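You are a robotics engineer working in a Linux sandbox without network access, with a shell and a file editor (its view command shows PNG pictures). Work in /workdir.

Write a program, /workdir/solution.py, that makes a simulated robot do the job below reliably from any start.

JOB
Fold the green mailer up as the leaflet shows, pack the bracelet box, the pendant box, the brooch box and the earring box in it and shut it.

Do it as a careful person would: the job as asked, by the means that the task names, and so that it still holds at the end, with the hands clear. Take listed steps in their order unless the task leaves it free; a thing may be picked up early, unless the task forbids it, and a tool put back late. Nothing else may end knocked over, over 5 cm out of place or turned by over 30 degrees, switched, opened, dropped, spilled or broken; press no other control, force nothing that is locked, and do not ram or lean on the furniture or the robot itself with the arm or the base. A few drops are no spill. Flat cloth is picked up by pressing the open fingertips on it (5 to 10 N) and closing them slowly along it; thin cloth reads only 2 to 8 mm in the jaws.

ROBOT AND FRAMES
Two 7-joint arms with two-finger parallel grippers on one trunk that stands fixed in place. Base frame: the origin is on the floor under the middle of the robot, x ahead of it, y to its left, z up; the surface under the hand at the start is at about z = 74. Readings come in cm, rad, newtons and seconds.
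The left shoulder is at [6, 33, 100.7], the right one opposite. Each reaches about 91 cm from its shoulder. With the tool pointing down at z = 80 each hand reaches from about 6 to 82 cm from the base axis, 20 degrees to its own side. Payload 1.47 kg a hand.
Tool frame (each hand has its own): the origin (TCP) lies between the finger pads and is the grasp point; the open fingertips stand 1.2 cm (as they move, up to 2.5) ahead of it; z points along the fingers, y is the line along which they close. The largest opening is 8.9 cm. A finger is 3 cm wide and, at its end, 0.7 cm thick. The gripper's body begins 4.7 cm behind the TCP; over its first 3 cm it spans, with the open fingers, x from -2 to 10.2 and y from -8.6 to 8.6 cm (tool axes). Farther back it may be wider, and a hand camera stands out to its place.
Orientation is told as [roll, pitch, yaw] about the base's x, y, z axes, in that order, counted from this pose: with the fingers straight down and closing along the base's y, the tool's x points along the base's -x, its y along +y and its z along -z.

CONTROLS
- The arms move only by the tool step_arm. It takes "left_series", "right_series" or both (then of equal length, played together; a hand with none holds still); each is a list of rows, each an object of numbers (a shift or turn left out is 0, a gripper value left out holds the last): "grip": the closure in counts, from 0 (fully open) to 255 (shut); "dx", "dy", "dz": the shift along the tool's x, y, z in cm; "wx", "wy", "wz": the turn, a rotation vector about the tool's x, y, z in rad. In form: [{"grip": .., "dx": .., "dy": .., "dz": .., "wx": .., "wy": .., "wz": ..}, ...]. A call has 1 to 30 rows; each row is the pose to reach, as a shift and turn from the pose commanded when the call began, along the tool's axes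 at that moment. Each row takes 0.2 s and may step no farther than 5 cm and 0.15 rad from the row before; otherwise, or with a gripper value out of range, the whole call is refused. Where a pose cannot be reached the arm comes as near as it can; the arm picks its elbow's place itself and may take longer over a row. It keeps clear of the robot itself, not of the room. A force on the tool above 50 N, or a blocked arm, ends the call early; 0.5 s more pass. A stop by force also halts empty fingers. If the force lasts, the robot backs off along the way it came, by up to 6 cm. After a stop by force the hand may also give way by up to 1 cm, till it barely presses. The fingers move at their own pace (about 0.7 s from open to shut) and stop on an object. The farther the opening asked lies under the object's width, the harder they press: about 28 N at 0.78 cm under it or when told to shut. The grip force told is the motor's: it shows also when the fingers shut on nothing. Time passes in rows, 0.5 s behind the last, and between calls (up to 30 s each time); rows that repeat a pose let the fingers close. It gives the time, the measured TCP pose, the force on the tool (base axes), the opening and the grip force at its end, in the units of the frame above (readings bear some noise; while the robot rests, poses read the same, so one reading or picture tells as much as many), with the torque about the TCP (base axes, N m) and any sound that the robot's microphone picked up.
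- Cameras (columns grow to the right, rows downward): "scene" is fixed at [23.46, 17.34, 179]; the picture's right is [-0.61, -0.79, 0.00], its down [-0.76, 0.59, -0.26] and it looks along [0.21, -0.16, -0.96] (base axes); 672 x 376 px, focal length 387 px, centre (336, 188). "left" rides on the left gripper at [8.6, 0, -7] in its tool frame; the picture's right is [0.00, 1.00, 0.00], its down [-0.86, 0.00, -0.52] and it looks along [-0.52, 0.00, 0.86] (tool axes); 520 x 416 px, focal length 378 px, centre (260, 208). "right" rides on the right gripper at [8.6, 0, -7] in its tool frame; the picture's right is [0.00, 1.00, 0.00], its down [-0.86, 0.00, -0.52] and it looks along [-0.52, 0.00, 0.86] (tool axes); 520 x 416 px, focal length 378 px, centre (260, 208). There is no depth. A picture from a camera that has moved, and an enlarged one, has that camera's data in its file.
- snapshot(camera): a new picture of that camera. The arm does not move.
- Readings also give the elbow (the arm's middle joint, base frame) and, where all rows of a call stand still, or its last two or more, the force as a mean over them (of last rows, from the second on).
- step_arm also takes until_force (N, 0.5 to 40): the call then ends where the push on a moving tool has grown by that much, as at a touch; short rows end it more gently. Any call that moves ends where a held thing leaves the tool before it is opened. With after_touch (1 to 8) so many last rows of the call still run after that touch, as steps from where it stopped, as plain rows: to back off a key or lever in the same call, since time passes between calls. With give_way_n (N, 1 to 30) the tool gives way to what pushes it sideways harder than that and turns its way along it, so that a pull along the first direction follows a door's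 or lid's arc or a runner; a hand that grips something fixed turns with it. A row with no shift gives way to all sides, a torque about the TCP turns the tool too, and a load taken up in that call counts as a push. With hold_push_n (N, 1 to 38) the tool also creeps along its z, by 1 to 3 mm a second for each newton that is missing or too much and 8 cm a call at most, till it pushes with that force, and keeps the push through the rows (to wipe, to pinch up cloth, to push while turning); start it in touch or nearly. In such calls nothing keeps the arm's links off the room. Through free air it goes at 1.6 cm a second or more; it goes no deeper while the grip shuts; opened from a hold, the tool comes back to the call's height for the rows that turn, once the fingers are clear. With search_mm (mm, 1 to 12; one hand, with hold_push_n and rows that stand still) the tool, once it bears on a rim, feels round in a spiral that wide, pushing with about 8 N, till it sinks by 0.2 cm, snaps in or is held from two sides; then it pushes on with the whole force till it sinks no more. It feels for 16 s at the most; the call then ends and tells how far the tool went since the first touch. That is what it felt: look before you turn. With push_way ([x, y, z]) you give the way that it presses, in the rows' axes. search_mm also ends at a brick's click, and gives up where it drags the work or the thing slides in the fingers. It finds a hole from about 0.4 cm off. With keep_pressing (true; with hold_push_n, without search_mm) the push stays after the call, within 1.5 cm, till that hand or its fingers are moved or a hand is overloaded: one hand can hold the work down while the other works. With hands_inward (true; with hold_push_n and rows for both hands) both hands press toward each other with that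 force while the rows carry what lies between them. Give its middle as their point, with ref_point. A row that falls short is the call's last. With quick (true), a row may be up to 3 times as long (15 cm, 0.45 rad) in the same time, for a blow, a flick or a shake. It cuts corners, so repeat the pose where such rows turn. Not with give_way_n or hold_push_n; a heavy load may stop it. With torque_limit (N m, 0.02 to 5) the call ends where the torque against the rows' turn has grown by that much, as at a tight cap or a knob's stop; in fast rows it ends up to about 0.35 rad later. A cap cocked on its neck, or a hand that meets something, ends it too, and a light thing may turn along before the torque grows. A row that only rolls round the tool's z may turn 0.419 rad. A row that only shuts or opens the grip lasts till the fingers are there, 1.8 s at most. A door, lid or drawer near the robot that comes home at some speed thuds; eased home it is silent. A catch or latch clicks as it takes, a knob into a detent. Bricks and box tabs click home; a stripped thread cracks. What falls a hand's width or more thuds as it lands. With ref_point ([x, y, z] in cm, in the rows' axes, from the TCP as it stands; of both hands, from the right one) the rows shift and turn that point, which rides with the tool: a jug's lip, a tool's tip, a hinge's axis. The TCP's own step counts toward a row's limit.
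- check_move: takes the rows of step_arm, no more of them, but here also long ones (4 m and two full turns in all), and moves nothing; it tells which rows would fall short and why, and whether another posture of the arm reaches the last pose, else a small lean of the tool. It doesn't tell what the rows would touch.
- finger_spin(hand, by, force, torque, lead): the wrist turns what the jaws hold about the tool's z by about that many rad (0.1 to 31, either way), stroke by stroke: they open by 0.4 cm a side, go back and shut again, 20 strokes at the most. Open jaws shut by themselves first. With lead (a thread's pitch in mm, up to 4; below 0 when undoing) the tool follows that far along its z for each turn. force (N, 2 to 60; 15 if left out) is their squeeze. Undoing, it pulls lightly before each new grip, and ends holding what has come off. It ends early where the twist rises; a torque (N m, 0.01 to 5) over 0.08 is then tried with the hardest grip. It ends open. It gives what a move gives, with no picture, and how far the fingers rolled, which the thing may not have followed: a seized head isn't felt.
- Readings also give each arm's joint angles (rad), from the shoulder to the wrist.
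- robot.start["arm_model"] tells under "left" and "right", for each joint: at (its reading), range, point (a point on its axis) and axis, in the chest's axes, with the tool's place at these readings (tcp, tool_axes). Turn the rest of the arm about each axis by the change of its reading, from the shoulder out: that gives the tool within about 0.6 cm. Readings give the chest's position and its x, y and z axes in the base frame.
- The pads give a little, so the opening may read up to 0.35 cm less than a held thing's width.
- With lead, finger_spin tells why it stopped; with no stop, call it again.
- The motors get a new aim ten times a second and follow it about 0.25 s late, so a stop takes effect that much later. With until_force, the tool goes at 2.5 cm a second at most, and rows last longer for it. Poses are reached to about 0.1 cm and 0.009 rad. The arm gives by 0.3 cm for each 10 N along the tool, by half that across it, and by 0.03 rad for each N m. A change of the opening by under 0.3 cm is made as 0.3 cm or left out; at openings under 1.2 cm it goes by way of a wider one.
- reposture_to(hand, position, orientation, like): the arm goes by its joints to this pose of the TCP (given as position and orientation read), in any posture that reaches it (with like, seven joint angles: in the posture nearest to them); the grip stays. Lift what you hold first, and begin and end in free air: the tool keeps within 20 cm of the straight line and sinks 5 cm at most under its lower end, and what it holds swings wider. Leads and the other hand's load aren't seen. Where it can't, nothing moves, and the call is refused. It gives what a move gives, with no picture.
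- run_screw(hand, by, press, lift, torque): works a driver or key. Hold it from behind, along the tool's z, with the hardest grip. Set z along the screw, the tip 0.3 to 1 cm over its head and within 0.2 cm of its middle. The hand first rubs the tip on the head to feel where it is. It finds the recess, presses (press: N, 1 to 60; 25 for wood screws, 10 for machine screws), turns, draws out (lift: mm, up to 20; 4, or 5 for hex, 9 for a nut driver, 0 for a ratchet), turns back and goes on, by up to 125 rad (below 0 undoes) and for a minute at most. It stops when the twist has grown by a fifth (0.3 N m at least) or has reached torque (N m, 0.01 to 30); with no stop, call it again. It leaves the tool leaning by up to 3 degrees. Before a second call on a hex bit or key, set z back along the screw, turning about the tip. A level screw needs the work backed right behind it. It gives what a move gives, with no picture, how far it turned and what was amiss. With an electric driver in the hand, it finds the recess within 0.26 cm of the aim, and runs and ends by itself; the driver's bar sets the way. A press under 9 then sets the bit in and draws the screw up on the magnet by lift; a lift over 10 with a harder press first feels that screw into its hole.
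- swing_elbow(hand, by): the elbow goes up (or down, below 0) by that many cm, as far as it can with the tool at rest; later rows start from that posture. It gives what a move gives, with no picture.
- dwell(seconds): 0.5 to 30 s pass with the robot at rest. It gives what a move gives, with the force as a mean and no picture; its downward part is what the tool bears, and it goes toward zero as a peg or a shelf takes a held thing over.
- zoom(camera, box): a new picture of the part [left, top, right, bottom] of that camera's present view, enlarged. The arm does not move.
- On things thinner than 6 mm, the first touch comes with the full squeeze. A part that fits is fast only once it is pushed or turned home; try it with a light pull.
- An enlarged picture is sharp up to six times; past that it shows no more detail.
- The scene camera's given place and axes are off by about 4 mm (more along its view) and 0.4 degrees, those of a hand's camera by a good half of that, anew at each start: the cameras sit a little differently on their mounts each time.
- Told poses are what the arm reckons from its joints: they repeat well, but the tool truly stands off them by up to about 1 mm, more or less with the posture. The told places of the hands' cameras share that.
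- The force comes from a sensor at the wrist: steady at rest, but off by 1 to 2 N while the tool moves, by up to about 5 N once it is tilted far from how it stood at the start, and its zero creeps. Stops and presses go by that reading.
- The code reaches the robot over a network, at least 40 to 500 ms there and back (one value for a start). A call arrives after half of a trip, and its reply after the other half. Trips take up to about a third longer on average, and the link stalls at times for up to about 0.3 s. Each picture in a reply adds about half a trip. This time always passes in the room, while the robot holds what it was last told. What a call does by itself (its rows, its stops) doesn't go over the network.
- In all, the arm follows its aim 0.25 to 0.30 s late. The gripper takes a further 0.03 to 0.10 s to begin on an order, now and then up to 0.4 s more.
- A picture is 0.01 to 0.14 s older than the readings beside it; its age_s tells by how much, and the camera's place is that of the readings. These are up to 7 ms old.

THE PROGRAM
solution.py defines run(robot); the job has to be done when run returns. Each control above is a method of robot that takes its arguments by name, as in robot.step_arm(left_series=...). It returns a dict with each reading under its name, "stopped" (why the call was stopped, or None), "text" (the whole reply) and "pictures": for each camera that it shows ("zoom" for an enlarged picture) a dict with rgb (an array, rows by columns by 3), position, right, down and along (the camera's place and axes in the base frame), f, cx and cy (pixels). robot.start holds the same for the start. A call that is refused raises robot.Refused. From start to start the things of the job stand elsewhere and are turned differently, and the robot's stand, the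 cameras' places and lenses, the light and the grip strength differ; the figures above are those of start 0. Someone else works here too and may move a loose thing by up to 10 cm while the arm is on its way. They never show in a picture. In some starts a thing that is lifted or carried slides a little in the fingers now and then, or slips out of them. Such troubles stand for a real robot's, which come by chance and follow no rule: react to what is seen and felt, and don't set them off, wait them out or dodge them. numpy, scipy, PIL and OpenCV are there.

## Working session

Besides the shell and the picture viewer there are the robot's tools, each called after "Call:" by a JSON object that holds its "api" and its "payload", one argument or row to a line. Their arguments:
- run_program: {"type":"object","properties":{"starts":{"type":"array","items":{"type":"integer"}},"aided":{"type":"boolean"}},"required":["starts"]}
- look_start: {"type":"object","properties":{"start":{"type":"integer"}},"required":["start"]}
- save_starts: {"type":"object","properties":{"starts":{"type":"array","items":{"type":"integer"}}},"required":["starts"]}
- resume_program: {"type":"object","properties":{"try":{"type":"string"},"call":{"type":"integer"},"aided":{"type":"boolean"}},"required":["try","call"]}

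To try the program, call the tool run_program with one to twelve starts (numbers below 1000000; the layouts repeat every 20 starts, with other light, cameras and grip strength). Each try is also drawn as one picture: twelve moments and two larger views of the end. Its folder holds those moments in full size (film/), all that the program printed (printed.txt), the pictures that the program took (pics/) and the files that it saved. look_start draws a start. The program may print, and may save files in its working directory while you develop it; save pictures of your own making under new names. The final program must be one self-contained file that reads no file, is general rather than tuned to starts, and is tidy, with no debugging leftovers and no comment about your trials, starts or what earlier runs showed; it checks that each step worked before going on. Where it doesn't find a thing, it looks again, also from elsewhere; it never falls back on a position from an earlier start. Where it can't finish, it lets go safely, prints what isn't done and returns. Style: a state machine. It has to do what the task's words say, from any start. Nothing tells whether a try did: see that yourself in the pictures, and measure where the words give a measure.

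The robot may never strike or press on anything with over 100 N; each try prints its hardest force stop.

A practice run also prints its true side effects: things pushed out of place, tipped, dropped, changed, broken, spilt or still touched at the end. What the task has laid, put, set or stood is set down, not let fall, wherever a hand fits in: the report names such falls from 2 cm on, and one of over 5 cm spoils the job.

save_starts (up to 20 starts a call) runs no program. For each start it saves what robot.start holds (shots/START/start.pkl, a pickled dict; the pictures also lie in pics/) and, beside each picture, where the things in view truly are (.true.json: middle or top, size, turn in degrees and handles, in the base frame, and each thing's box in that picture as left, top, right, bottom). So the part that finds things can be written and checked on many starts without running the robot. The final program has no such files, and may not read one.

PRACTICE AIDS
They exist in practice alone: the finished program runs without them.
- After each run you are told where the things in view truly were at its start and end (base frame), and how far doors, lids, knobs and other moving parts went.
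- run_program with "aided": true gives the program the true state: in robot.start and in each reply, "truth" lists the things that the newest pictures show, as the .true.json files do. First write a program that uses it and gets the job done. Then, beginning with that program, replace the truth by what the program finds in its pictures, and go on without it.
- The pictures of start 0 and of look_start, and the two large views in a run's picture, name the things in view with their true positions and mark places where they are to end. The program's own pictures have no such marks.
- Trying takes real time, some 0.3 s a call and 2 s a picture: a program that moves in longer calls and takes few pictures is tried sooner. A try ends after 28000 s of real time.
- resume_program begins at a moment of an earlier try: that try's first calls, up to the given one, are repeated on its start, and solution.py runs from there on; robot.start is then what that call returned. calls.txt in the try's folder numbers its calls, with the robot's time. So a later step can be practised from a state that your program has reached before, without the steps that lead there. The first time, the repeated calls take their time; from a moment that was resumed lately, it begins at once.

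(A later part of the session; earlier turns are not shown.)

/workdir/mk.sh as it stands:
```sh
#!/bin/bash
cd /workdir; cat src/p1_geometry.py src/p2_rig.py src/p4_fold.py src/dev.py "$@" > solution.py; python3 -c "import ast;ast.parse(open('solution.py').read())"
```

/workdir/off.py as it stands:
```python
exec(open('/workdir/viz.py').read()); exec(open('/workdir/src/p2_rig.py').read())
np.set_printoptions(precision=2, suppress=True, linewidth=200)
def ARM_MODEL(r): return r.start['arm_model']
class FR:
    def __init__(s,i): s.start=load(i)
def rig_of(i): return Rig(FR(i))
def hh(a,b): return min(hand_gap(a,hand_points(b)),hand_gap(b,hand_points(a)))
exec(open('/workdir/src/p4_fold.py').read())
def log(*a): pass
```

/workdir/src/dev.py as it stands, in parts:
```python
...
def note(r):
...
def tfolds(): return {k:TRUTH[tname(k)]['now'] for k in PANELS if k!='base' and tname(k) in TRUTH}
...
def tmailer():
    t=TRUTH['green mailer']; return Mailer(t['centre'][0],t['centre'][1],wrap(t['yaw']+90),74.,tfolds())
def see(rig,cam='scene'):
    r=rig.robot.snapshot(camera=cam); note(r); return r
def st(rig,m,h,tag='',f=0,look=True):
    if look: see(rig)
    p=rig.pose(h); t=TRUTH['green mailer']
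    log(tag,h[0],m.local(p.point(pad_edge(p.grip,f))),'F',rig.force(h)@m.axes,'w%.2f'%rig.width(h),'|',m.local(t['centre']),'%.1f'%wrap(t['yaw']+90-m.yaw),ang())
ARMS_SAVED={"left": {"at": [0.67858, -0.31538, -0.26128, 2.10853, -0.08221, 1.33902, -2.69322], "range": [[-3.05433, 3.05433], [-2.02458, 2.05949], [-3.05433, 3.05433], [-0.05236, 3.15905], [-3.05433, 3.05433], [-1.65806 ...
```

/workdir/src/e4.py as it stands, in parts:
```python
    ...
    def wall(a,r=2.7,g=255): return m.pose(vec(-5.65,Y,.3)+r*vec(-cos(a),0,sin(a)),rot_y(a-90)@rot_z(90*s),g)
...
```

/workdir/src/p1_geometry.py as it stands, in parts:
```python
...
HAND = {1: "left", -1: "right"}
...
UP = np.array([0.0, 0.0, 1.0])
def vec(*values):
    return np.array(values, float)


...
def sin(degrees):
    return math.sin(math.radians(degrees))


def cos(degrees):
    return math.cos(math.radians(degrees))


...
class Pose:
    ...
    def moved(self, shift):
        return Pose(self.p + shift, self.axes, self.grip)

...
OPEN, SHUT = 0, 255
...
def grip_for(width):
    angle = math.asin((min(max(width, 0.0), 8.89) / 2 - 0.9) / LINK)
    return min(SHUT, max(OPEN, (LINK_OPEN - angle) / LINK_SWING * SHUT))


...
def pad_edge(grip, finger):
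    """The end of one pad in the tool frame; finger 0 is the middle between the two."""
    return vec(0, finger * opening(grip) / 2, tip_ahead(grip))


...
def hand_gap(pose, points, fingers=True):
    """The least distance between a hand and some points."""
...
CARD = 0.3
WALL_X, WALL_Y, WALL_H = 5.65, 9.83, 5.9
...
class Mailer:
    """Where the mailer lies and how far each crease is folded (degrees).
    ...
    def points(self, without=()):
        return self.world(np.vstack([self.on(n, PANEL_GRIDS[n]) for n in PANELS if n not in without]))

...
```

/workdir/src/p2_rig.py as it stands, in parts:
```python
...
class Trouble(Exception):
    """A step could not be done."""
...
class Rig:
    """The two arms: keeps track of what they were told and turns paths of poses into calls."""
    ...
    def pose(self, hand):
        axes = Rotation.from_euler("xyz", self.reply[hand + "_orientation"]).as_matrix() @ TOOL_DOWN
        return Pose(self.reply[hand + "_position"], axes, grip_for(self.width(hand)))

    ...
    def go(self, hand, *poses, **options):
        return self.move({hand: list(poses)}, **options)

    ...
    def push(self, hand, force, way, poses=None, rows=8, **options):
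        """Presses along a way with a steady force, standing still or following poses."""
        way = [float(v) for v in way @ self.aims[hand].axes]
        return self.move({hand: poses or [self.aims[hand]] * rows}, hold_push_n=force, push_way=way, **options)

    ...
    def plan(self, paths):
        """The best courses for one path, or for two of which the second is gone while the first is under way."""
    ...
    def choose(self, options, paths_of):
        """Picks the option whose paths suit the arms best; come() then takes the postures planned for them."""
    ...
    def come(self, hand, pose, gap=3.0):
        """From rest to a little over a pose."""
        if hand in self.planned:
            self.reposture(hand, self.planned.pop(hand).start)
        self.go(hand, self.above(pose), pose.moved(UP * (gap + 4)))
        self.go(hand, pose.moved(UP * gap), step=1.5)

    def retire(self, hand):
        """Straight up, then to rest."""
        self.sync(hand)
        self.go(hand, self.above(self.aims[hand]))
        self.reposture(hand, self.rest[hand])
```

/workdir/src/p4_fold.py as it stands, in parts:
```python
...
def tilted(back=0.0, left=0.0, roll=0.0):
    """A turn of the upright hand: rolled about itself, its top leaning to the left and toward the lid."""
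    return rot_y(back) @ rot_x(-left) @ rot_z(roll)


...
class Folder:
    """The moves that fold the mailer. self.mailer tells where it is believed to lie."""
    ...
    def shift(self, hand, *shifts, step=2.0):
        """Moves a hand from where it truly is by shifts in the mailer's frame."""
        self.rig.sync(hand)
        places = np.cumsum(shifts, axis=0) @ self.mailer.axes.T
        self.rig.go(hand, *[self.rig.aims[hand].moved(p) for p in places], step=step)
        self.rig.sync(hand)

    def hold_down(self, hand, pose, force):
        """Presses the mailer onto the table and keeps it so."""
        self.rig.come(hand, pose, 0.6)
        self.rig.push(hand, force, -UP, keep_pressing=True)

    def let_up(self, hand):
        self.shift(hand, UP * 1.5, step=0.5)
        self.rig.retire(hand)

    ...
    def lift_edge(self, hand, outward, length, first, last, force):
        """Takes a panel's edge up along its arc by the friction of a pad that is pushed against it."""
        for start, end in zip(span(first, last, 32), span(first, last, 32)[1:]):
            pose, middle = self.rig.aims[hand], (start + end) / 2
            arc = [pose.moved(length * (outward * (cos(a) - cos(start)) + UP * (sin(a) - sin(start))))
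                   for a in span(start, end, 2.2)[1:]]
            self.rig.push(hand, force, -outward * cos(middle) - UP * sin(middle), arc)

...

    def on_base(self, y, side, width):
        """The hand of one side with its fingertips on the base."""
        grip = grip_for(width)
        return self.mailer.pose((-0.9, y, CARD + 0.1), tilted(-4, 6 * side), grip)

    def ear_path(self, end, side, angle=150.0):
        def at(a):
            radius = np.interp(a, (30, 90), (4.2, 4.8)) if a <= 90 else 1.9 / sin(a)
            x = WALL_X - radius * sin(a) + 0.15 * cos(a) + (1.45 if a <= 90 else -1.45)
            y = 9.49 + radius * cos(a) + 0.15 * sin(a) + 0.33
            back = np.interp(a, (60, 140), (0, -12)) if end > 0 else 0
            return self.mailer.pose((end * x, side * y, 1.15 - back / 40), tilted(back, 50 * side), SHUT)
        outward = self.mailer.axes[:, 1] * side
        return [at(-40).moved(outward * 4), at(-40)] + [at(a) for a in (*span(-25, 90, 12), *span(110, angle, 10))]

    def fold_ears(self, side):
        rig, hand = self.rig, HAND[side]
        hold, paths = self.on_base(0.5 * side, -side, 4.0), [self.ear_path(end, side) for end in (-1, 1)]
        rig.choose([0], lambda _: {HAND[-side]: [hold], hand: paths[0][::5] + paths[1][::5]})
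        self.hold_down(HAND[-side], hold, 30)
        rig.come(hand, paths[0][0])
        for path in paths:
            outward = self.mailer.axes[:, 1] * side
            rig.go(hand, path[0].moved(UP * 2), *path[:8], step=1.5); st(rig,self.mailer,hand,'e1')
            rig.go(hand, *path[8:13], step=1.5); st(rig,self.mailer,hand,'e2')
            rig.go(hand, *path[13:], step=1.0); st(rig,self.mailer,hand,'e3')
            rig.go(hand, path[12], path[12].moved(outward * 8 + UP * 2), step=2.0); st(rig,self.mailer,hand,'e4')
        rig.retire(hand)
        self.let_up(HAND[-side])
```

```bash
cd /workdir && cat runs/033*/log.txt; ls runs/033*; cat runs/033*/calls.txt | tail -50; cat mont.py; ls start0/pics
```

```text
  option 0 0.68
   STOP step_arm stopped in row 6 (right hand): the held thing left the tool; the commanded pose is now the measured one
   STOP step_arm stopped in row 7 (right hand): the held thing left the tool; the commanded pose is now the measured one
e1 l [-4.96 13.47  1.13] F [-0.59 -0.42  1.5 ] w0.00 | [0.2  0.11 0.1 ] 0.0 fr=83.7 ba=85.4 Lfe=32.3 Lbe=-17.4 Rfe=-10.3 Rbe=-17.4
e2 l [-2.27 10.    1.16] F [0.9  0.03 1.2 ] w0.00 | [0.1 0.1 0.1] 0.0 fr=82.8 ba=85.4 Lfe=88.3 Lbe=-17.4 Rfe=-10.3 Rbe~-17.4
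e3 l [-1.92  7.49  1.04] F [ 0.76 15.44  0.1 ] w0.00 | [ 0.23 -0.89  0.1 ] 3.0 fr=87.4 ba=84.9 Lfe=111.4 Lbe=-17.4 Rfe=-10.3 Rbe~-17.4
e4 l [-2.28 17.95  3.21] F [ 0.62 -0.58  1.3 ] w0.00 | [ 0.23 -0.79  0.1 ] 4.0 fr=83.3 ba=84.8 Lfe=59.2 Lbe=-17.4 Rfe=-10.3 Rbe~-17.4
e1 l [ 5.   13.49  1.17] F [ 1.41 -0.15  1.  ] w0.00 | [ 0.23 -0.79  0.1 ] 4.0 fr=83.3 ba=84.8 Lfe=59.2 Lbe=21.5 Rfe=-10.3 Rbe~-17.4
e2 l [2.32 9.95 1.21] F [1.   0.13 0.5 ] w0.00 | [ 0.23 -0.79  0.1 ] 4.0 fr=83.3 ba=85.4 Lfe=59.2 Lbe=78.4 Rfe=-10.3 Rbe~-17.4
e3 l [2.17 6.56 1.4 ] F [0.2  0.11 1.2 ] w0.00 | [ 0.23 -0.79  0.1 ] 4.0 fr=83.3 ba=83.0 Lfe=59.2 Lbe=141.4 Rfe=-10.3 Rbe~-17.4
e4 l [ 2.26 17.97  3.19] F [ 0.64 -1.08  1.6 ] w0.00 | [ 0.23 -0.79  0.1 ] 4.0 fr=83.3 ba=79.9 Lfe=59.2 Lbe=71.3 Rfe=-10.3 Rbe~-17.4
end l [-3.11 32.23 26.53] F [-0.41  0.39  0.1 ] w0.00 | [ 0.22 -0.49  0.1 ] 4.0 fr=83.1 ba=79.6 Lfe~59.2 Lbe~71.3 Rfe=-10.3 Rbe=-17.4
  option 0 0.98
   STOP step_arm stopped in row 6 (left hand): the held thing left the tool; the commanded pose is now the measured one
e1 r [ -4.93 -13.49   1.14] F [-1.53 -0.85 -0.6 ] w0.00 | [ 0.1 -0.1  0.1] 0.0 fr=83.1 ba=79.5 Lfe=59.1 Lbe=71.2 Rfe=35.2 Rbe=-17.4
e2 r [-2.29 -9.99  1.19] F [-1.44 -1.05  0.5 ] w0.00 | [ 0.1 -0.1  0.1] 0.0 fr=83.6 ba=79.5 Lfe=59.1 Lbe=71.2 Rfe=90.5 Rbe=-17.4
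e3 r [-1.96 -7.36  1.16] F [ -0.34 -12.7   -0.5 ] w0.00 | [0.14 1.2  0.1 ] -3.0 fr=89.2 ba=79.5 Lfe=59.0 Lbe=71.1 Rfe=109.7 Rbe=-17.4
e4 r [ -2.32 -17.95   3.2 ] F [-0.69  0.32  0.  ] w0.00 | [0.14 1.2  0.1 ] -3.0 fr=84.2 ba=79.5 Lfe=59.0 Lbe=71.1 Rfe=58.5 Rbe=-17.4
e1 r [  4.99 -13.45   1.2 ] F [0.41 0.19 0.4 ] w0.00 | [0.14 1.2  0.1 ] -3.0 fr=84.2 ba=79.5 Lfe=59.0 Lbe=71.1 Rfe=58.5 Rbe=22.1
e2 r [ 2.32 -9.97  1.27] F [-0.41 -0.29  0.4 ] w0.00 | [0.14 1.2  0.1 ] -3.0 fr=84.2 ba=81.5 Lfe=59.0 Lbe=71.1 Rfe=58.5 Rbe=74.8
e3 r [ 2.12 -6.56  1.48] F [-1.31 -0.35  0.  ] w0.00 | [0.14 1.2  0.1 ] -3.0 fr=84.2 ba=80.8 Lfe=59.0 Lbe=71.1 Rfe=58.5 Rbe=138.0
e4 r [  2.4  -17.86   3.31] F [-1.09  0.44  0.  ] w0.00 | [0.14 1.2  0.1 ] -3.0 fr=84.2 ba=79.2 Lfe=59.0 Lbe=71.1 Rfe=58.5 Rbe=69.6
   STOP step_arm stopped in row 3 (left hand): the held thing left the tool; the commanded pose is now the measured one
end l [-1.05 32.92 26.61] F [-0.18  0.51 -0.1 ] w3.68 | [0.14 1.2  0.1 ] -4.0 fr=84.2 ba=79.0 Lfe=59.0 Lbe~71.1 Rfe=58.5 Rbe=69.6
calls.txt
film
film.png
log.txt
pics
printed.txt
solution.py
texts.txt
trace.txt
118 182.6 s snapshot
119 184.2 s step_arm
120 184.3 s snapshot
121 186.1 s step_arm
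122 186.2 s snapshot
123 188.2 s step_arm
124 188.2 s snapshot
125 192.9 s step_arm
126 192.9 s snapshot
127 194.5 s step_arm
128 194.6 s snapshot
129 196.4 s step_arm
130 196.5 s snapshot
131 198.5 s step_arm
132 198.5 s snapshot
133 200.4 s step_arm
134 203.8 s reposture_to
135 205.0 s step_arm
136 207.0 s step_arm
137 210.5 s reposture_to
138 210.6 s snapshot
139 214.3 s reposture_to
140 216.1 s step_arm
141 217.2 s step_arm
142 219.4 s step_arm
143 223.0 s reposture_to
144 224.9 s step_arm
145 226.1 s step_arm
146 229.1 s step_arm
147 229.2 s snapshot
148 230.8 s step_arm
149 230.9 s snapshot
150 232.7 s step_arm
151 232.7 s snapshot
152 234.8 s step_arm
153 234.8 s snapshot
154 239.4 s step_arm
155 239.5 s snapshot
156 241.1 s step_arm
157 241.2 s snapshot
158 243.0 s step_arm
159 243.1 s snapshot
160 245.8 s step_arm
161 245.9 s snapshot
162 248.5 s step_arm
163 252.0 s reposture_to
164 253.5 s step_arm
165 255.5 s step_arm
166 258.9 s reposture_to
167 259.0 s snapshot
import sys
from PIL import Image, ImageDraw
def mont(out, files, cols=2, scale=1.0):
    ims=[Image.open(f).convert('RGB') for f in files]
    w=max(i.width for i in ims); h=max(i.height for i in ims)
    w=int(w*scale);h=int(h*scale)
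    rows=(len(ims)+cols-1)//cols
    W=Image.new('RGB',(w*cols,h*rows))
    for k,(i,f) in enumerate(zip(ims,files)):
        i=i.resize((int(i.width*scale),int(i.height*scale)),Image.LANCZOS)
        ImageDraw.Draw(i).text((3,3),f.split('/')[-1][:-4],fill=(255,0,0))
        W.paste(i,((k%cols)*w,(k//cols)*h))
    W.save(out)
if __name__=='__main__':
    mont(sys.argv[1],sys.argv[4:],int(sys.argv[2]),float(sys.argv[3]))
000_left.json
000_left.png
000_right.json
000_right.png
000_scene.json
000_scene.png
```

Call:
{"api": "resume_program", "payload": {
  "try": "runs/033_start13",
  "call": 122,
  "aided": true
}}

```text
start 13: the program ran to its end; ended at 186 s after 2 calls; force stops 0; side effects: mailer is still touched; mailer left front ear is still touched; picture: runs/034_start13/film.png
truly, at the start (base frame, cm): green mailer middle [43.3, -3.0, 74.1], turned -85.0 degrees; bracelet box middle [55.6, 29.5, 74.8], turned 41.0 degrees; green mailer inside top [43.7, -3.0, 74.3], turned -85.0 degrees; pendant box middle [77.2, -25.9, 74.8], turned 49.0 degrees; brooch box middle [50.8, -37.5, 74.8], turned -171.0 degrees; earring box middle [34.5, 28.8, 74.8], turned -2.0 degrees; green mailer left inner wall middle [41.5, 16.2, 74.1], turned to 0.0 degrees (shut 90.0, open 0.0); green mailer left wall top middle [41.8, 13.0, 74.1], turned to 0.0 degrees (shut 90.0, open 0.0); green mailer right wall top middle [44.8, -19.0, 74.1], turned to 0.0 degrees (shut 90.0, open 0.0); green mailer right outer wall middle [44.5, -15.7, 74.1], turned to -0.0 degrees (shut 90.0, open 0.0); green mailer right inner wall middle [45.1, -22.2, 74.1], turned to 0.0 degrees (shut 90.0, open 0.0); green mailer left back ear middle [50.6, 9.7, 74.1], turned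 to 0.0 degrees (shut 90.0, open 0.0); green mailer right front ear middle [36.0, -15.7, 74.1], turned to -0.0 degrees (shut 90.0, open 0.0); green mailer left outer wall middle [42.1, 9.7, 74.1], turned to -0.0 degrees (shut 90.0, open 0.0); green mailer right back ear middle [52.9, -14.1, 74.1], turned to 0.0 degrees (shut 90.0, open 0.0); green mailer left lid wing middle [59.3, 9.4, 74.1], turned to 0.0 degrees (shut 90.0, open 0.0)
truly, at the end (base frame, cm): green mailer middle [40.2, -2.3, 74.1], turned -89.0 degrees; bracelet box middle [55.6, 29.5, 74.8], turned 41.0 degrees; pendant box middle [77.2, -25.9, 74.8], turned 49.0 degrees; brooch box middle [50.8, -37.5, 74.8], turned -171.0 degrees; green mailer left front ear middle [36.6, 6.2, 77.1], turned to 111.4 degrees (shut 90.0, open 0.0); green mailer left outer wall middle [39.9, 10.5, 74.2], turned to 0.0 degrees (shut 90.0, open 0.0); green mailer front wall middle [34.4, -2.5, 77.1], turned to 87.4 degrees (shut 90.0, open 0.0); green mailer left wall top middle [39.8, 13.8, 74.2], turned to -0.0 degrees (shut 90.0, open 0.0); green mailer back wall middle [46.1, -2.2, 77.1], turned to 84.9 degrees (shut 90.0, open 0.0); green mailer left back ear middle [46.6, 9.7, 76.9], turned to -17.4 degrees (shut 90.0, open 0.0); green mailer left inner wall middle [39.8, 17.0, 74.2], turned to -0.0 degrees (shut 90.0, open 0.0); green mailer left lid wing middle [46.5, 8.7, 85.6], turned to 0.1 degrees (shut 90.0, open 0.0); green mailer lid middle [46.8, -2.2, 85.5], turned to 1.0 degrees (shut 90.0, open 0.0); green mailer right outer wall middle [40.5, -15.1, 74.2], turned to 0.1 degrees (shut 90.0, open 0.0); green mailer right front ear middle [34.3, -14.4, 76.9], turned to -10.3 degrees (shut 90.0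, open 0.0); green mailer right back ear middle [47.1, -14.0, 76.9], turned to -17.4 degrees (shut 90.0, open 0.0)
truly, parts that move: green mailer left inner wall turns from 90 (shut) to 0 (open) degrees: 0 at the start, 0 to 0 on the way, -0 at the end; green mailer left wall top turns from 90 (shut) to 0 (open) degrees: 0 at the start, 0 to 0 on the way, -0 at the end; green mailer right wall top turns from 90 (shut) to 0 (open) degrees: 0 at the start, -0.2 to 0 on the way, -0.2 at the end; green mailer right outer wall turns from 90 (shut) to 0 (open) degrees: -0 at the start, -0 to 0.1 on the way, 0.1 at the end; green mailer right inner wall turns from 90 (shut) to 0 (open) degrees: 0 at the start, 0 to 0.1 on the way, 0.1 at the end; green mailer left back ear turns from 90 (shut) to 0 (open) degrees: 0 at the start, -17.4 to 0 on the way, -17.4 at the end; green mailer right front ear turns from 90 (shut) to 0 (open) degrees: -0 at the start, -10.3 to -0 on the way, -10.3 at the end; green mailer left outer wall turns from 90 (shut) to 0 (open) degrees: -0 at the start, -0 to -0 on the way, 0 at the end
```

```bash
cd /workdir && d=$(ls -d runs/*|tail -1); ls $d/pics $d/film; python3 mont.py v/a.png 2 1.2 $d/pics/*left.png $d/pics/*right.png
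```

```text
runs/034_start13/film:
00_161s.png
01_161s.png
02_171s.png
03_171s.png
04_171s.png
05_181s.png
06_181s.png
07_186s.png
08_186s.png
09_186s.png
10_186s.png
11_186s.png

runs/034_start13/pics:
153_scene.json
153_scene.png
154_left.json
154_left.png
155_right.json
155_right.png
```

View /workdir/v/a.png

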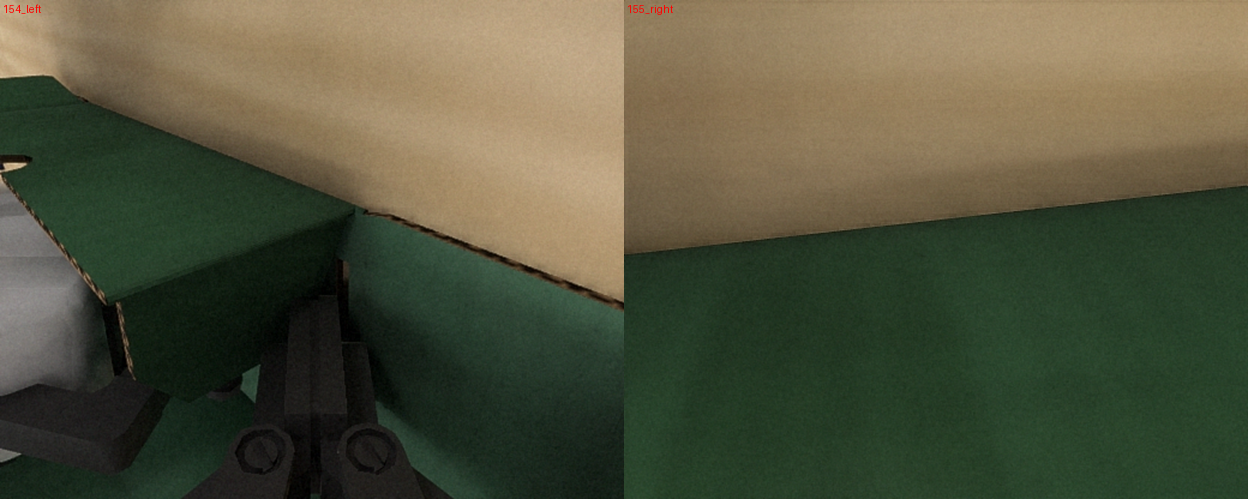

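```bash
cd /workdir && grep -n "" runs/033*/trace.txt | sed -n 1,22p; cat runs/034*/pics/154_left.json; tail -30 runs/034*/texts.txt | cut -c1-200; python3 mont.py v/a.png 1 1.0 runs/034*/film/11_186s.png
```

```text
1:  option 0 0.68
2:      reposture_to r 0 [-1.    0.42 25.52] F [-0.51  0.18  0.1 ] w8.19 {}
3:      step_arm r 6 [-0.85  0.53  5.03] F [-0.91  0.37 -0.4 ] w3.58 {}
4:      step_arm r 3 [-0.93  0.44  1.  ] F [-0.91  0.17 -0.4 ] w3.58 {}
5:      step_arm r 8 [-0.64  1.22 -0.07] F [-5.07  2.02 25.  ] w4.00 {'hold_push_n': np.int64(30), 'push_way': array([ 0.07, -0.1 ,  0.99])}
6:      reposture_to l 0 [-9.92 16.98 25.48] F [ 0.52 -0.58  1.1 ] w0.00 {}
7:      step_arm l 6 [-9.87 16.92  8.11] F [ 0.71 -0.38  1.3 ] w0.00 {}
8:   STOP step_arm stopped in row 6 (right hand): the held thing left the tool; the commanded pose is now the measured one
9:      step_arm l 3 [-9.85 16.9   4.14] F [ 1.02 -0.56  1.2 ] w0.00 {}
10:      step_arm l 12 [-9.48 13.26  1.13] F [ 0.62 -0.58  1.1 ] w0.00 {}
11:   STOP step_arm stopped in row 7 (right hand): the held thing left the tool; the commanded pose is now the measured one
12:      step_arm l 5 [-4.96 13.47  1.13] F [-0.59 -0.42  1.5 ] w0.00 {}
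13:e1 l [-4.96 13.47  1.13] F [-0.59 -0.42  1.5 ] w0.00 | [0.2  0.11 0.1 ] 0.0 fr=83.7 ba=85.4 Lfe=32.3 Lbe=-17.4 Rfe=-10.3 Rbe=-17.4
14:      step_arm l 5 [-2.27 10.    1.16] F [0.9  0.03 1.2 ] w0.00 {}
15:e2 l [-2.27 10.    1.16] F [0.9  0.03 1.2 ] w0.00 | [0.1 0.1 0.1] 0.0 fr=82.8 ba=85.4 Lfe=88.3 Lbe=-17.4 Rfe=-10.3 Rbe~-17.4
16:      step_arm l 6 [-1.92  7.49  1.04] F [ 0.76 15.44  0.1 ] w0.00 {}
17:e3 l [-1.92  7.49  1.04] F [ 0.76 15.44  0.1 ] w0.00 | [ 0.23 -0.89  0.1 ] 3.0 fr=87.4 ba=84.9 Lfe=111.4 Lbe=-17.4 Rfe=-10.3 Rbe~-17.4
18:      step_arm l 7 [-2.28 17.95  3.21] F [ 0.62 -0.58  1.3 ] w0.00 {}
19:e4 l [-2.28 17.95  3.21] F [ 0.62 -0.58  1.3 ] w0.00 | [ 0.23 -0.79  0.1 ] 4.0 fr=83.3 ba=84.8 Lfe=59.2 Lbe=-17.4 Rfe=-10.3 Rbe~-17.4
20:      step_arm l 20 [ 5.   13.49  1.17] F [ 1.41 -0.15  1.  ] w0.00 {}
21:e1 l [ 5.   13.49  1.17] F [ 1.41 -0.15  1.  ] w0.00 | [ 0.23 -0.79  0.1 ] 4.0 fr=83.3 ba=84.8 Lfe=59.2 Lbe=21.5 Rfe=-10.3 Rbe~-17.4
22:      step_arm l 5 [2.32 9.95 1.21] F [1.   0.13 0.5 ] w0.00 {}
{"position": [29.88, 13.55, 81.24], "right": [0.0173, 0.6536, -0.7567], "down": [0.8664, 0.368, 0.3376], "along": [0.499, -0.6614, -0.56], "f": 378.5, "cx": 260.0, "cy": 208.0, "age_s": 0.034}
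```

View /workdir/runs/034_start13/film.png

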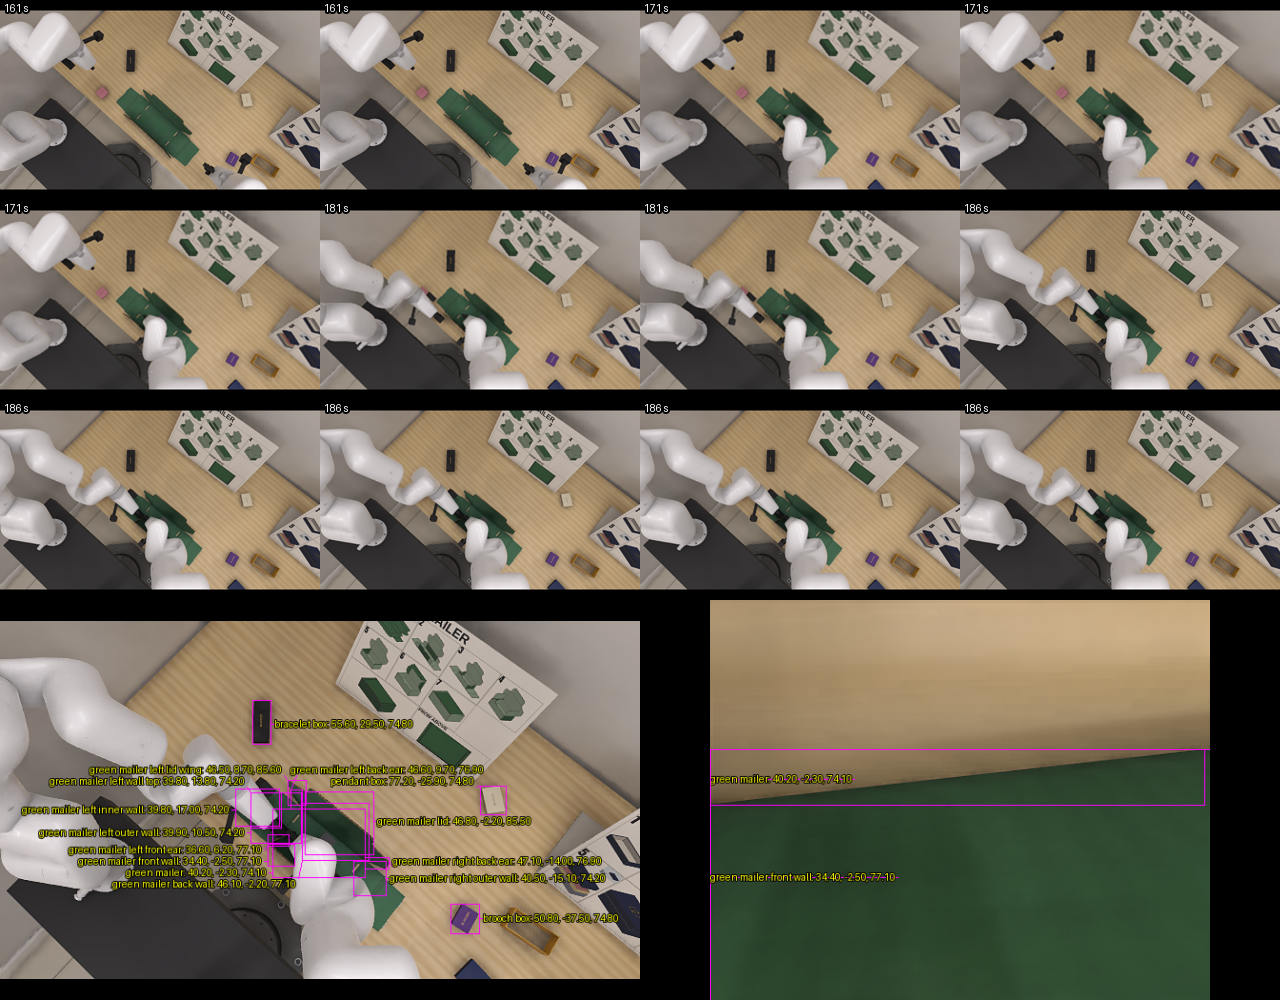

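```bash
cd /workdir && python3 - <<'E'
s=open('src/p4_fold.py').read()
a=s.index("    def on_base(self"); b=s.index("    def ear_path")
s=s[:a]+'''    def on_base(self, side):
        """The shut hand of one side with its tip on the base."""
        return self.mailer.pose((-0.7, 3.0 * side, CARD + 0.25), tilted(-4, 14 * side), SHUT)

'''+s[b:]
s=s.replace("hold, paths = self.on_base(0.5 * side, -side, 4.0)","hold, paths = self.on_base(-side)")
s+='''
    # A side flap is lifted, stood up and rolled over by the inner finger; the outer finger then backs the wall.

    def at_flap(self, side, y, z, lean, width=0.0, back=0.0):
        """The hand at a side flap, placed by the tip of its inner finger's back."""
        grip = grip_for(width)
        corner = pad_edge(grip, -side) + vec(0, -0.7 * side, 0)
        return self.mailer.pose((-0.3, y * side, z), tilted(back, lean * side), grip, corner)

    def rolling_path(self, side):
        path = [self.at_flap(side, WALL_Y + r * cos(a), 0.15 + r * sin(a), np.interp(a, (30, 50, 100), (30, 38, 25)), 0, -3)
                for a, r in ((34, 11.6), (38, 10.6), (44, 10), (52, 10), (60, 10), (70, 10), (80, 10), (90, 10), (100, 10.2))]
        path += [self.at_flap(side, 9.3 - r * sin(a), 6.1 + r * cos(a), lean, width, -3) for a, r, lean, width in
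                 ((35, 4.3, 25, 1.5), (55, 4.3, 22, 3.5), (75, 4.3, 20, 5.5), (90, 4.3, 16, 6), (105, 4.4, 12, 6), (120, 4.7, 6, 5.5),
                  (132, 5.1, 0, 4.5))]
        return path

    def fold_side(self, side):
        rig, hand, outward = self.rig, HAND[side], self.mailer.axes[:, 1] * side
        hold, start, path = self.on_base(-side), self.at_flap(side, 23.0, -0.08, 2), self.rolling_path(side)
        rig.choose([0], lambda _: {HAND[-side]: [hold], hand: [start] + path[::3]})
        self.hold_down(HAND[-side], hold, 30)
        rig.come(hand, start, 0.8)
        rig.go(hand, start, step=0.3); st(rig,self.mailer,hand,'down')
        rig.push(hand, 5, -outward, rows=14); st(rig,self.mailer,hand,'push')
        self.lift_edge(hand, outward, 12.3, 0, 30, 5); st(rig,self.mailer,hand,'lift')
        if tfolds()['outer',side]<5: raise Trouble('no lift')
        for k in range(0,len(path),2):
            rig.go(hand, *path[k:k+2], step=1.0); st(rig,self.mailer,hand,'p%d'%k)
        for w in (3.5,2.5,1.6,1.2,0):
            g=grip_for(w); rig.go(hand, *[self.mailer.pose((-0.3,side*(9.5+max(0,w-1)*-0.4),2.5),tilted(-3),g)]*2, step=0.5); st(rig,self.mailer,hand,'w%.1f'%w); log([l for l in rig.reply['text'].split('\\n') if 'sound' in l or 'hear' in l])
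        rig.grip(hand, grip_for(4)); st(rig,self.mailer,hand,'open')
        self.shift(hand, UP*6)
        rig.retire(hand)
        self.let_up(HAND[-side])
'''
open('src/p4_fold.py','w').write(s)
E
cat > src/e6.py <<'E'
def run(robot):
    note(robot.start); rig=Rig(robot); f=Folder(rig); TRACE.append(f); see(rig); m=f.mailer=tmailer()
    try:
        for s in (1,-1):
            f.fold_ears(s); st(rig,f.mailer,'left','end'); f.mailer=tmailer()
        for s in (1,-1):
            f.fold_side(s); st(rig,f.mailer,'left','end'); f.mailer=tmailer()
    except Trouble as t: log('TROUBLE',t)
E
./mk.sh src/e6.py; cat > t2.py <<'E'
exec(open('off.py').read())
rig=rig_of(13); f=Folder(rig); f.mailer=Mailer(41,-1.5,-2,74,{'front':84,'back':85})
for s in (1,-1):
    h=f.on_base(-s)
    print('ear',[round(hh(h,p),1) for e in (-1,1) for p in f.ear_path(e,s)[-3:]], 'roll',[round(hh(h,p),1) for p in f.rolling_path(s)])
    print(hand_gap(h,f.mailer.points(without=('base',))), [round(hand_gap(p,f.mailer.points(without=('base',('outer',s),('top',s),('inner',s),('front ear',s),('back ear',s)))),1) for p in f.rolling_path(s)])
    print(rig.plan({HAND[-s]:[h],HAND[s]:[f.at_flap(s,23,0,2)]+f.rolling_path(s)[::3]})[0])
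E
python3 t2.py
```

```text
ear [4.0, 4.0, 4.0, 4.0, 4.0, 4.0] roll [4.0, 4.0, 4.0, 4.0, 4.0, 4.0, 4.0, 4.0, 4.0, 4.0, 4.0, np.float64(3.7), np.float64(3.9), np.float64(3.5), np.float64(2.2), np.float64(0.7)]
2.362104244125508 [4.0, 4.0, 4.0, 4.0, 4.0, 4.0, 4.0, 4.0, 4.0, np.float64(3.8), np.float64(2.9), np.float64(2.1), np.float64(2.0), np.float64(2.0), np.float64(2.0), np.float64(2.0)]
0.5001351312318159
ear [4.0, 4.0, 4.0, 4.0, 4.0, 4.0] roll [4.0, 4.0, 4.0, 4.0, 4.0, 4.0, 4.0, 4.0, 4.0, 4.0, 4.0, np.float64(3.7), np.float64(3.9), np.float64(3.5), np.float64(2.2), np.float64(0.7)]
2.3620068778845784 [4.0, 4.0, 4.0, 4.0, 4.0, 4.0, 4.0, 4.0, 4.0, np.float64(3.8), np.float64(2.9), np.float64(2.1), np.float64(2.0), np.float64(2.0), np.float64(2.0), np.float64(2.0)]
0.5009003447973861
```

Call:
{"api": "resume_program", "payload": {
  "try": "runs/032_start13",
  "call": 107,
  "aided": true
}}

```text
start 13: the program ran to its end; ended at 341 s after 120 calls; force stops 0; side effects: mailer is still touched; picture: runs/035_start13/film.png
truly, at the start (base frame, cm): green mailer middle [43.3, -3.0, 74.1], turned -85.0 degrees; bracelet box middle [55.6, 29.5, 74.8], turned 41.0 degrees; green mailer inside top [43.7, -3.0, 74.3], turned -85.0 degrees; pendant box middle [77.2, -25.9, 74.8], turned 49.0 degrees; brooch box middle [50.8, -37.5, 74.8], turned -171.0 degrees; earring box middle [34.5, 28.8, 74.8], turned -2.0 degrees; green mailer left inner wall middle [41.5, 16.2, 74.1], turned to 0.0 degrees (shut 90.0, open 0.0); green mailer left wall top middle [41.8, 13.0, 74.1], turned to 0.0 degrees (shut 90.0, open 0.0); green mailer right wall top middle [44.8, -19.0, 74.1], turned to 0.0 degrees (shut 90.0, open 0.0); green mailer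 right outer wall middle [44.5, -15.7, 74.1], turned to -0.0 degrees (shut 90.0, open 0.0); green mailer right inner wall middle [45.1, -22.2, 74.1], turned to 0.0 degrees (shut 90.0, open 0.0); green mailer left back ear middle [50.6, 9.7, 74.1], turned to 0.0 degrees (shut 90.0, open 0.0); green mailer right front ear middle [36.0, -15.7, 74.1], turned to -0.0 degrees (shut 90.0, open 0.0); green mailer left outer wall middle [42.1, 9.7, 74.1], turned to -0.0 degrees (shut 90.0, open 0.0); green mailer right back ear middle [52.9, -14.1, 74.1], turned to 0.0 degrees (shut 90.0, open 0.0); green mailer left lid wing middle [59.3, 9.4, 74.1], turned to 0.0 degrees (shut 90.0, open 0.0)
truly, at the end (base frame, cm): green mailer middle [40.4, -1.4, 74.1], turned -91.0 degrees; bracelet box middle [55.6, 29.5, 74.8], turned 41.0 degrees; green mailer inside top [40.8, -1.4, 74.3], turned -91.0 degrees; pendant box middle [77.2, -25.9, 74.8], turned 49.0 degrees; brooch box middle [50.8, -37.5, 74.8], turned -171.0 degrees; earring box middle [34.5, 28.8, 74.8], turned -2.0 degrees; green mailer front wall middle [34.2, -1.3, 77.0], turned to 79.3 degrees (shut 90.0, open 0.0); green mailer left front ear middle [36.8, 8.7, 77.4], turned to 76.6 degrees (shut 90.0, open 0.0); green mailer right inner wall middle [39.9, -20.7, 74.2], turned to 0.1 degrees (shut 90.0, open 0.0); green mailer right wall top middle [40.0, -17.5, 74.2], turned to -0.1 degrees (shut 90.0, open 0.0); green mailer back wall middle [46.5, -1.6, 77.1], turned to 80.9 degrees (shut 90.0, open 0.0); green mailer left back ear middle [44.4, 8.7, 77.3], turned to 72.7 degrees (shut 90.0, open 0.0); green mailer right outer wall middle [40.1, -14.2, 74.2], turned to 0.0 degrees (shut 90.0, open 0.0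); green mailer left outer wall middle [40.7, 11.4, 74.3], turned to 3.3 degrees (shut 90.0, open 0.0); green mailer right back ear middle [43.9, -11.8, 77.3], turned to 72.4 degrees (shut 90.0, open 0.0); green mailer right front ear middle [36.4, -11.4, 77.4], turned to 76.7 degrees (shut 90.0, open 0.0)
truly, parts that move: green mailer left inner wall turns from 90 (shut) to 0 (open) degrees: 0 at the start, 0 to 11.3 on the way, 1 at the end; green mailer left wall top turns from 90 (shut) to 0 (open) degrees: 0 at the start, 0 to 12.3 on the way, 10.2 at the end; green mailer right wall top turns from 90 (shut) to 0 (open) degrees: 0 at the start, -0.2 to 0 on the way, -0.1 at the end; green mailer right outer wall turns from 90 (shut) to 0 (open) degrees: -0 at the start, -0 to -0 on the way, 0 at the end; green mailer right inner wall turns from 90 (shut) to 0 (open) degrees: 0 at the start, 0 to 0.1 on the way, 0.1 at the end; green mailer left back ear turns from 90 (shut) to 0 (open) degrees: 0 at the start, -17.4 to 143.8 on the way, 72.7 at the end; green mailer right front ear turns from 90 (shut) to 0 (open) degrees: -0 at the start, -10.3 to 150.9 on the way, 76.7 at the end; green mailer left outer wall turns from 90 (shut) to 0 (open) degrees: -0 at the start, -0 to 17.9 on the way, 3.3 at the end
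```

```bash
cd /workdir && d=$(ls -d runs/*|tail -1); cat $d/log.txt
```

```text
  option 0 0.68
e1 l [-5.09 13.44  1.11] F [-0.49 -0.42  0.8 ] w0.00 | [0.1 0.1 0.1] 0.0 fr=83.8 ba=86.1 Lfe=31.5 Lbe=-17.4 Rfe=-10.3 Rbe=-17.4
e2 l [-2.34  9.98  1.11] F [1.2  0.14 1.4 ] w0.00 | [0.1 0.1 0.1] 0.0 fr=83.8 ba=86.1 Lfe=89.0 Lbe=-17.4 Rfe=-10.3 Rbe=-17.4
e3 l [-2.24  6.57  1.08] F [1.2  0.14 1.1 ] w0.00 | [0.1 0.1 0.1] 0.0 fr=81.0 ba=86.1 Lfe=150.5 Lbe=-17.4 Rfe=-10.3 Rbe=-17.4
e4 l [-2.42 17.94  3.03] F [ 0.82 -0.67  1.  ] w0.00 | [0.1 0.1 0.1] 0.0 fr=79.8 ba=86.1 Lfe=76.6 Lbe=-17.4 Rfe=-10.3 Rbe=-17.4
e1 l [ 4.91 13.52  1.04] F [1.59 0.26 1.2 ] w0.00 | [0.1 0.1 0.1] 0.0 fr=79.8 ba=86.1 Lfe=76.6 Lbe=35.1 Rfe=-10.3 Rbe=-17.4
e2 l [2.24 9.97 1.21] F [1.29 0.25 0.9 ] w0.00 | [0.1 0.1 0.1] 0.0 fr=79.8 ba=85.8 Lfe=76.6 Lbe=89.7 Rfe=-10.3 Rbe=-17.4
e3 l [2.13 6.52 1.36] F [0.8  0.03 1.  ] w0.00 | [0.1 0.1 0.1] 0.0 fr=79.8 ba=82.9 Lfe=76.6 Lbe=143.8 Rfe=-10.3 Rbe=-17.4
e4 l [ 2.19 17.96  3.14] F [ 0.62 -0.48  1.1 ] w0.00 | [0.1 0.1 0.1] 0.0 fr=79.8 ba=81.6 Lfe=76.6 Lbe=72.7 Rfe=-10.3 Rbe=-17.4
end l [-3.1  32.27 26.58] F [-0.41  0.39 -0.2 ] w0.00 | [0.1 0.1 0.1] 0.0 fr=79.6 ba=81.4 Lfe~76.6 Lbe~72.7 Rfe=-10.3 Rbe=-17.4
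  option 0 0.56
e1 r [ -4.92 -13.48   1.22] F [-2.08 -0.57 -0.7 ] w0.00 | [ 0.1 -0.1  0.1] 0.0 fr=82.1 ba=81.5 Lfe=76.6 Lbe=72.7 Rfe=33.5 Rbe~-17.4
e2 r [ -2.28 -10.01   1.24] F [-1.86 -1.27  0.1 ] w0.00 | [ 0.2  -0.09  0.1 ] 1.0 fr=83.6 ba=81.5 Lfe=76.6 Lbe=72.7 Rfe=90.1 Rbe=-17.4
e3 r [-2.12 -6.57  1.16] F [-0.29 -0.41  0.1 ] w0.00 | [ 0.2  -0.09  0.1 ] 1.0 fr=80.7 ba=81.5 Lfe=76.6 Lbe=72.7 Rfe=150.9 Rbe=-17.4
e4 r [ -2.22 -17.97   3.22] F [-0.91  0.17  0.2 ] w0.00 | [ 0.2  -0.09  0.1 ] 1.0 fr=79.2 ba=81.5 Lfe=76.6 Lbe=72.7 Rfe=76.7 Rbe~-17.4
e1 r [  5.03 -13.5    1.24] F [-0.28 -0.51 -0.2 ] w0.00 | [ 0.2  -0.09  0.1 ] 1.0 fr=79.2 ba=83.2 Lfe=76.6 Lbe=72.7 Rfe=76.7 Rbe=37.1
e2 r [ 2.36 -9.96  1.29] F [-0.48 -0.72  0.7 ] w0.00 | [ 0.2  -0.09  0.1 ] 1.0 fr=79.2 ba=84.3 Lfe=76.6 Lbe=72.7 Rfe=76.7 Rbe=90.5
e3 r [ 2.16 -6.56  1.56] F [-1.2  -0.14  0.3 ] w0.00 | [ 0.2  -0.09  0.1 ] 1.0 fr=79.2 ba=81.9 Lfe=76.6 Lbe=72.7 Rfe=76.7 Rbe=143.0
e4 r [  2.38 -17.92   3.32] F [-0.83  0.77  0.2 ] w0.00 | [ 0.2  -0.09  0.1 ] 1.0 fr=79.2 ba=81.0 Lfe=76.6 Lbe=72.7 Rfe=76.7 Rbe=72.4
end l [-3.17 32.24 26.53] F [-0.41  0.39  0.  ] w0.00 | [ 0.1 -0.1  0.1] 1.0 fr=79.0 ba=80.8 Lfe~76.6 Lbe~72.7 Rfe=76.7 Rbe=72.4
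  option 0 0.42
down l [-0.25 23.68  0.01] F [-1.   -0.02  2.  ] w0.00 | [0.1 0.1 0.1] 0.0 fr=79.2 ba=80.9 Lfe~76.6 Lbe~72.7 Rfe=76.7 Rbe=72.4
push l [-0.25 22.58  0.01] F [0.04 3.7  2.4 ] w0.00 | [0.1 0.1 0.1] 0.0 fr=79.2 ba=80.9 Lfe=76.6 Lbe~72.7 Rfe=76.7 Rbe=72.4
lift l [-0.29 20.68  6.09] F [1.15 2.72 0.1 ] w0.00 | [0.1 0.1 0.1] 0.0 fr=79.2 ba=80.9 Lfe=76.6 Lbe=72.7 Lo=17.9 Lt=12.3 Li=11.3 Rfe=76.7 Rbe=72.4
p0 l [-0.24 18.77  6.21] F [0.4  0.01 0.7 ] w0.00 | [0.1 0.1 0.1] 0.0 fr=79.2 ba=80.9 Lfe=76.6 Lbe=72.7 Lo=3.3 Lt=10.2 Rfe=76.7 Rbe=72.4
p2 l [-0.28 16.58  7.55] F [ 0.7  -0.09  0.6 ] w0.00 | [0.1 0.1 0.1] 0.0 fr=79.2 ba=80.9 Lfe=76.6 Lbe=72.7 Lo=3.3 Lt=10.2 Rfe=76.7 Rbe=72.4
p4 l [-0.27 13.92  9.11] F [0.49 0.31 0.5 ] w0.00 | [0.1 0.1 0.1] 0.0 fr=79.2 ba=80.9 Lfe=76.6 Lbe=72.7 Lo=3.3 Lt=10.2 Rfe=76.7 Rbe=72.4
p6 l [-0.34 10.46  9.7 ] F [0.5  0.21 0.6 ] w0.00 | [0.1 0.1 0.1] 0.0 fr=79.2 ba=80.9 Lfe=76.6 Lbe=72.7 Lo=3.3 Lt=10.2 Rfe=76.7 Rbe=72.4
p8 l [-0.28  8.12  8.92] F [0.59 0.31 0.5 ] w1.28 | [0.1 0.1 0.1] 0.0 fr=79.2 ba=80.9 Lfe=76.6 Lbe=72.7 Lo=3.3 Lt=10.2 Rfe=76.7 Rbe=72.4
p10 l [-0.32  8.31  5.92] F [0.4  0.21 0.4 ] w5.12 | [0.1 0.1 0.1] 0.0 fr=79.3 ba=80.9 Lfe=76.6 Lbe=72.7 Lo=3.3 Lt=10.2 Rfe=76.7 Rbe=72.4
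p12 l [-0.27  8.62  4.04] F [0.09 0.5  0.  ] w5.60 | [0.1 0.1 0.1] 0.0 fr=79.3 ba=80.9 Lfe=76.6 Lbe=72.7 Lo=3.3 Lt=10.2 Rfe=76.7 Rbe=72.4
p14 l [-0.26  8.46  2.57] F [-0.11  0.8  -0.2 ] w4.13 | [0.1 0.1 0.1] 0.0 fr=79.3 ba=80.9 Lfe=79.4 Lbe~79.2 Lo=3.3 Lt=10.2 Rfe=76.7 Rbe=72.4
w3.5 l [-0.32  8.42  2.42] F [-0.01  0.5  -0.3 ] w3.20 | [0.1 0.1 0.1] 0.0 fr=79.3 ba=80.9 Lfe=84.5 Lbe~79.2 Lo=3.3 Lt=10.2 Rfe=76.7 Rbe=72.4
[]
w2.5 l [-0.29  8.85  2.41] F [ 0.08  1.1  -0.1 ] w2.21 | [0.1 0.1 0.1] 0.0 fr=79.3 ba=80.9 Lfe=85.4 Lbe~79.2 Lo=3.3 Lt=10.2 Rfe=76.7 Rbe=72.4
[]
w1.6 l [-0.27  9.26  2.45] F [ 0.18  0.9  -0.3 ] w1.31 | [0.1 0.1 0.1] 0.0 fr=79.3 ba=80.9 Lfe=85.7 Lbe~79.2 Lo=3.3 Lt=10.2 Rfe=76.7 Rbe=72.4
[]
w1.2 l [-0.32  9.4   2.48] F [-0.22  0.9  -0.4 ] w1.02 | [0.1 0.1 0.1] 0.0 fr=79.3 ba=80.9 Lfe=85.9 Lbe=85.8 Lo=3.3 Lt=10.2 Rfe=76.7 Rbe=72.4
[]
w0.0 l [-0.33  9.43  2.46] F [-2.1  -0.24  0.4 ] w0.32 | [0.1 0.1 0.1] 0.0 fr=79.3 ba=80.9 Lfe=89.6 Lbe=89.5 Lo=3.3 Lt=10.2 Rfe=76.7 Rbe=72.4
[]
open l [-0.28  9.49  2.52] F [-0.3   0.19 -0.3 ] w3.68 | [0.1 0.1 0.1] 0.0 fr=79.3 ba=80.9 Lfe=76.6 Lbe~72.7 Lo=3.3 Lt=10.2 Rfe=76.7 Rbe=72.4
end l [-2.72 32.34 26.54] F [-0.61  0.39 -0.2 ] w3.68 | [0.1 0.1 0.1] 0.0 fr=79.0 ba=80.8 Lfe~76.6 Lbe~72.7 Lo=3.9 Lt=10.2 Rfe=76.7 Rbe=72.4
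  option 0 0.53
down r [ -0.16 -23.74   0.  ] F [-0.32  1.29  3.2 ] w0.00 | [ 0.1 -0.1  0.1] 0.0 fr=79.3 ba=80.9 Lfe=76.6 Lbe=72.7 Lo=3.3 Lt=10.2 Rfe~76.7 Rbe~72.4
push r [ -0.12 -22.74   0.02] F [-0.65 -2.71  4.6 ] w0.00 | [ 0.1 -0.1  0.1] 0.0 fr=79.3 ba=80.9 Lfe=76.6 Lbe=72.7 Lo=3.3 Lt=10.2 Rfe~76.7 Rbe~72.4
lift r [ -0.19 -18.14   5.3 ] F [-1.31  0.38  0.1 ] w0.00 | [ 0.1 -0.1  0.1] 0.0 fr=79.3 ba=80.9 Lfe=76.6 Lbe=72.7 Lo=3.3 Lt~10.2 Rfe=76.7 Rbe=72.4
TROUBLE no lift
```

```bash
cd /workdir && python3 - <<'E'
s=open('src/p4_fold.py').read()
s=s.replace('''np.interp(a, (30, 50, 100), (30, 38, 25)), 0, -3)
                for a, r in ((34, 11.6), (38, 10.6), (44, 10), (52, 10),''','''np.interp(a, (3, 20, 50, 100), (28, 40, 40, 25)), 0, -a / 40)
                for a, r in ((2.4, 13.3), (2.7, 11.9), (10, 11.3), (20, 10.6), (30, 10.2), (40, 10), (50, 10),''')
s=s.replace("self.at_flap(side, 23.0, -0.08, 2)","self.at_flap(side, 22.9, -0.08, -1)")
s=s.replace('''rig.push(hand, 5, -outward, rows=14)''','''rig.push(hand, 9, -outward, rows=12)''')
s=s.replace('''self.lift_edge(hand, outward, 12.3, 0, 30, 5); st(rig,self.mailer,hand,'lift')
        if tfolds()['outer',side]<5: raise Trouble('no lift')
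''','''self.lift_edge(hand, outward, 12.3, 0, 30, 9); st(rig,self.mailer,hand,'lift')
        self.shift(hand, vec(0, 5 * side, 0))
        rig.go(hand, path[0].moved(UP * 2 + outward)); st(rig,self.mailer,hand,'off')
''')
open('src/p4_fold.py','w').write(s)
s=open('src/dev.py').read()
s=s.replace("log(tag,h[0],","log(tag,h[0],'t%.0f'%rig.reply['time_s'],")
open('src/dev.py','w').write(s)
E
cat > src/e8.py <<'E'
def run(robot):
    note(robot.start); rig=Rig(robot); f=Folder(rig); TRACE.append(f); see(rig); m=f.mailer=tmailer()
    try:
        for s in (1,-1):
            f.fold_side(s); st(rig,f.mailer,'left','end'); f.mailer=tmailer()
    except Trouble as t: log('TROUBLE',t)
E
./mk.sh src/e8.py; grep -n -i "sound\|heard" runs/035*/texts.txt | head -3; grep -B1 -A2 snapshot runs/035*/calls.txt | grep -A2 -B1 reposture | tr '\n' ';'
```

```text
2 0.9 s step_arm;3 4.9 s reposture_to;--;15 30.9 s step_arm;--;31 54.6 s step_arm;32 56.3 s reposture_to;33 56.4 s snapshot;34 58.8 s step_arm;--;--;40 71.5 s reposture_to;41 71.6 s snapshot;42 71.7 s snapshot;43 74.5 s reposture_to;44 76.5 s step_arm;--;--;--;73 112.8 s reposture_to;74 112.8 s snapshot;75 114.5 s step_arm;76 116.5 s step_arm;77 119.1 s reposture_to;78 119.2 s snapshot;79 122.2 s reposture_to;80 124.3 s step_arm;--;--;--;102 154.8 s reposture_to;103 154.9 s snapshot;104 156.3 s step_arm;105 158.4 s step_arm;106 161.1 s reposture_to;107 161.1 s snapshot;108 161.2 s snapshot;109 165.4 s reposture_to;110 167.2 s step_arm;--;--;132 199.1 s step_arm;133 202.5 s reposture_to;--;136 209.6 s reposture_to;137 209.6 s snapshot;138 213.8 s reposture_to;139 215.6 s step_arm;--;--;161 247.5 s step_arm;162 251.0 s reposture_to;--;165 258.0 s reposture_to;166 258.0 s snapshot;167 263.0 s reposture_to;168 264.8 s step_arm;--;--;--;213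 315.8 s reposture_to;214 315.9 s snapshot;215 320.8 s reposture_to;216 322.7 s step_arm;--;
```

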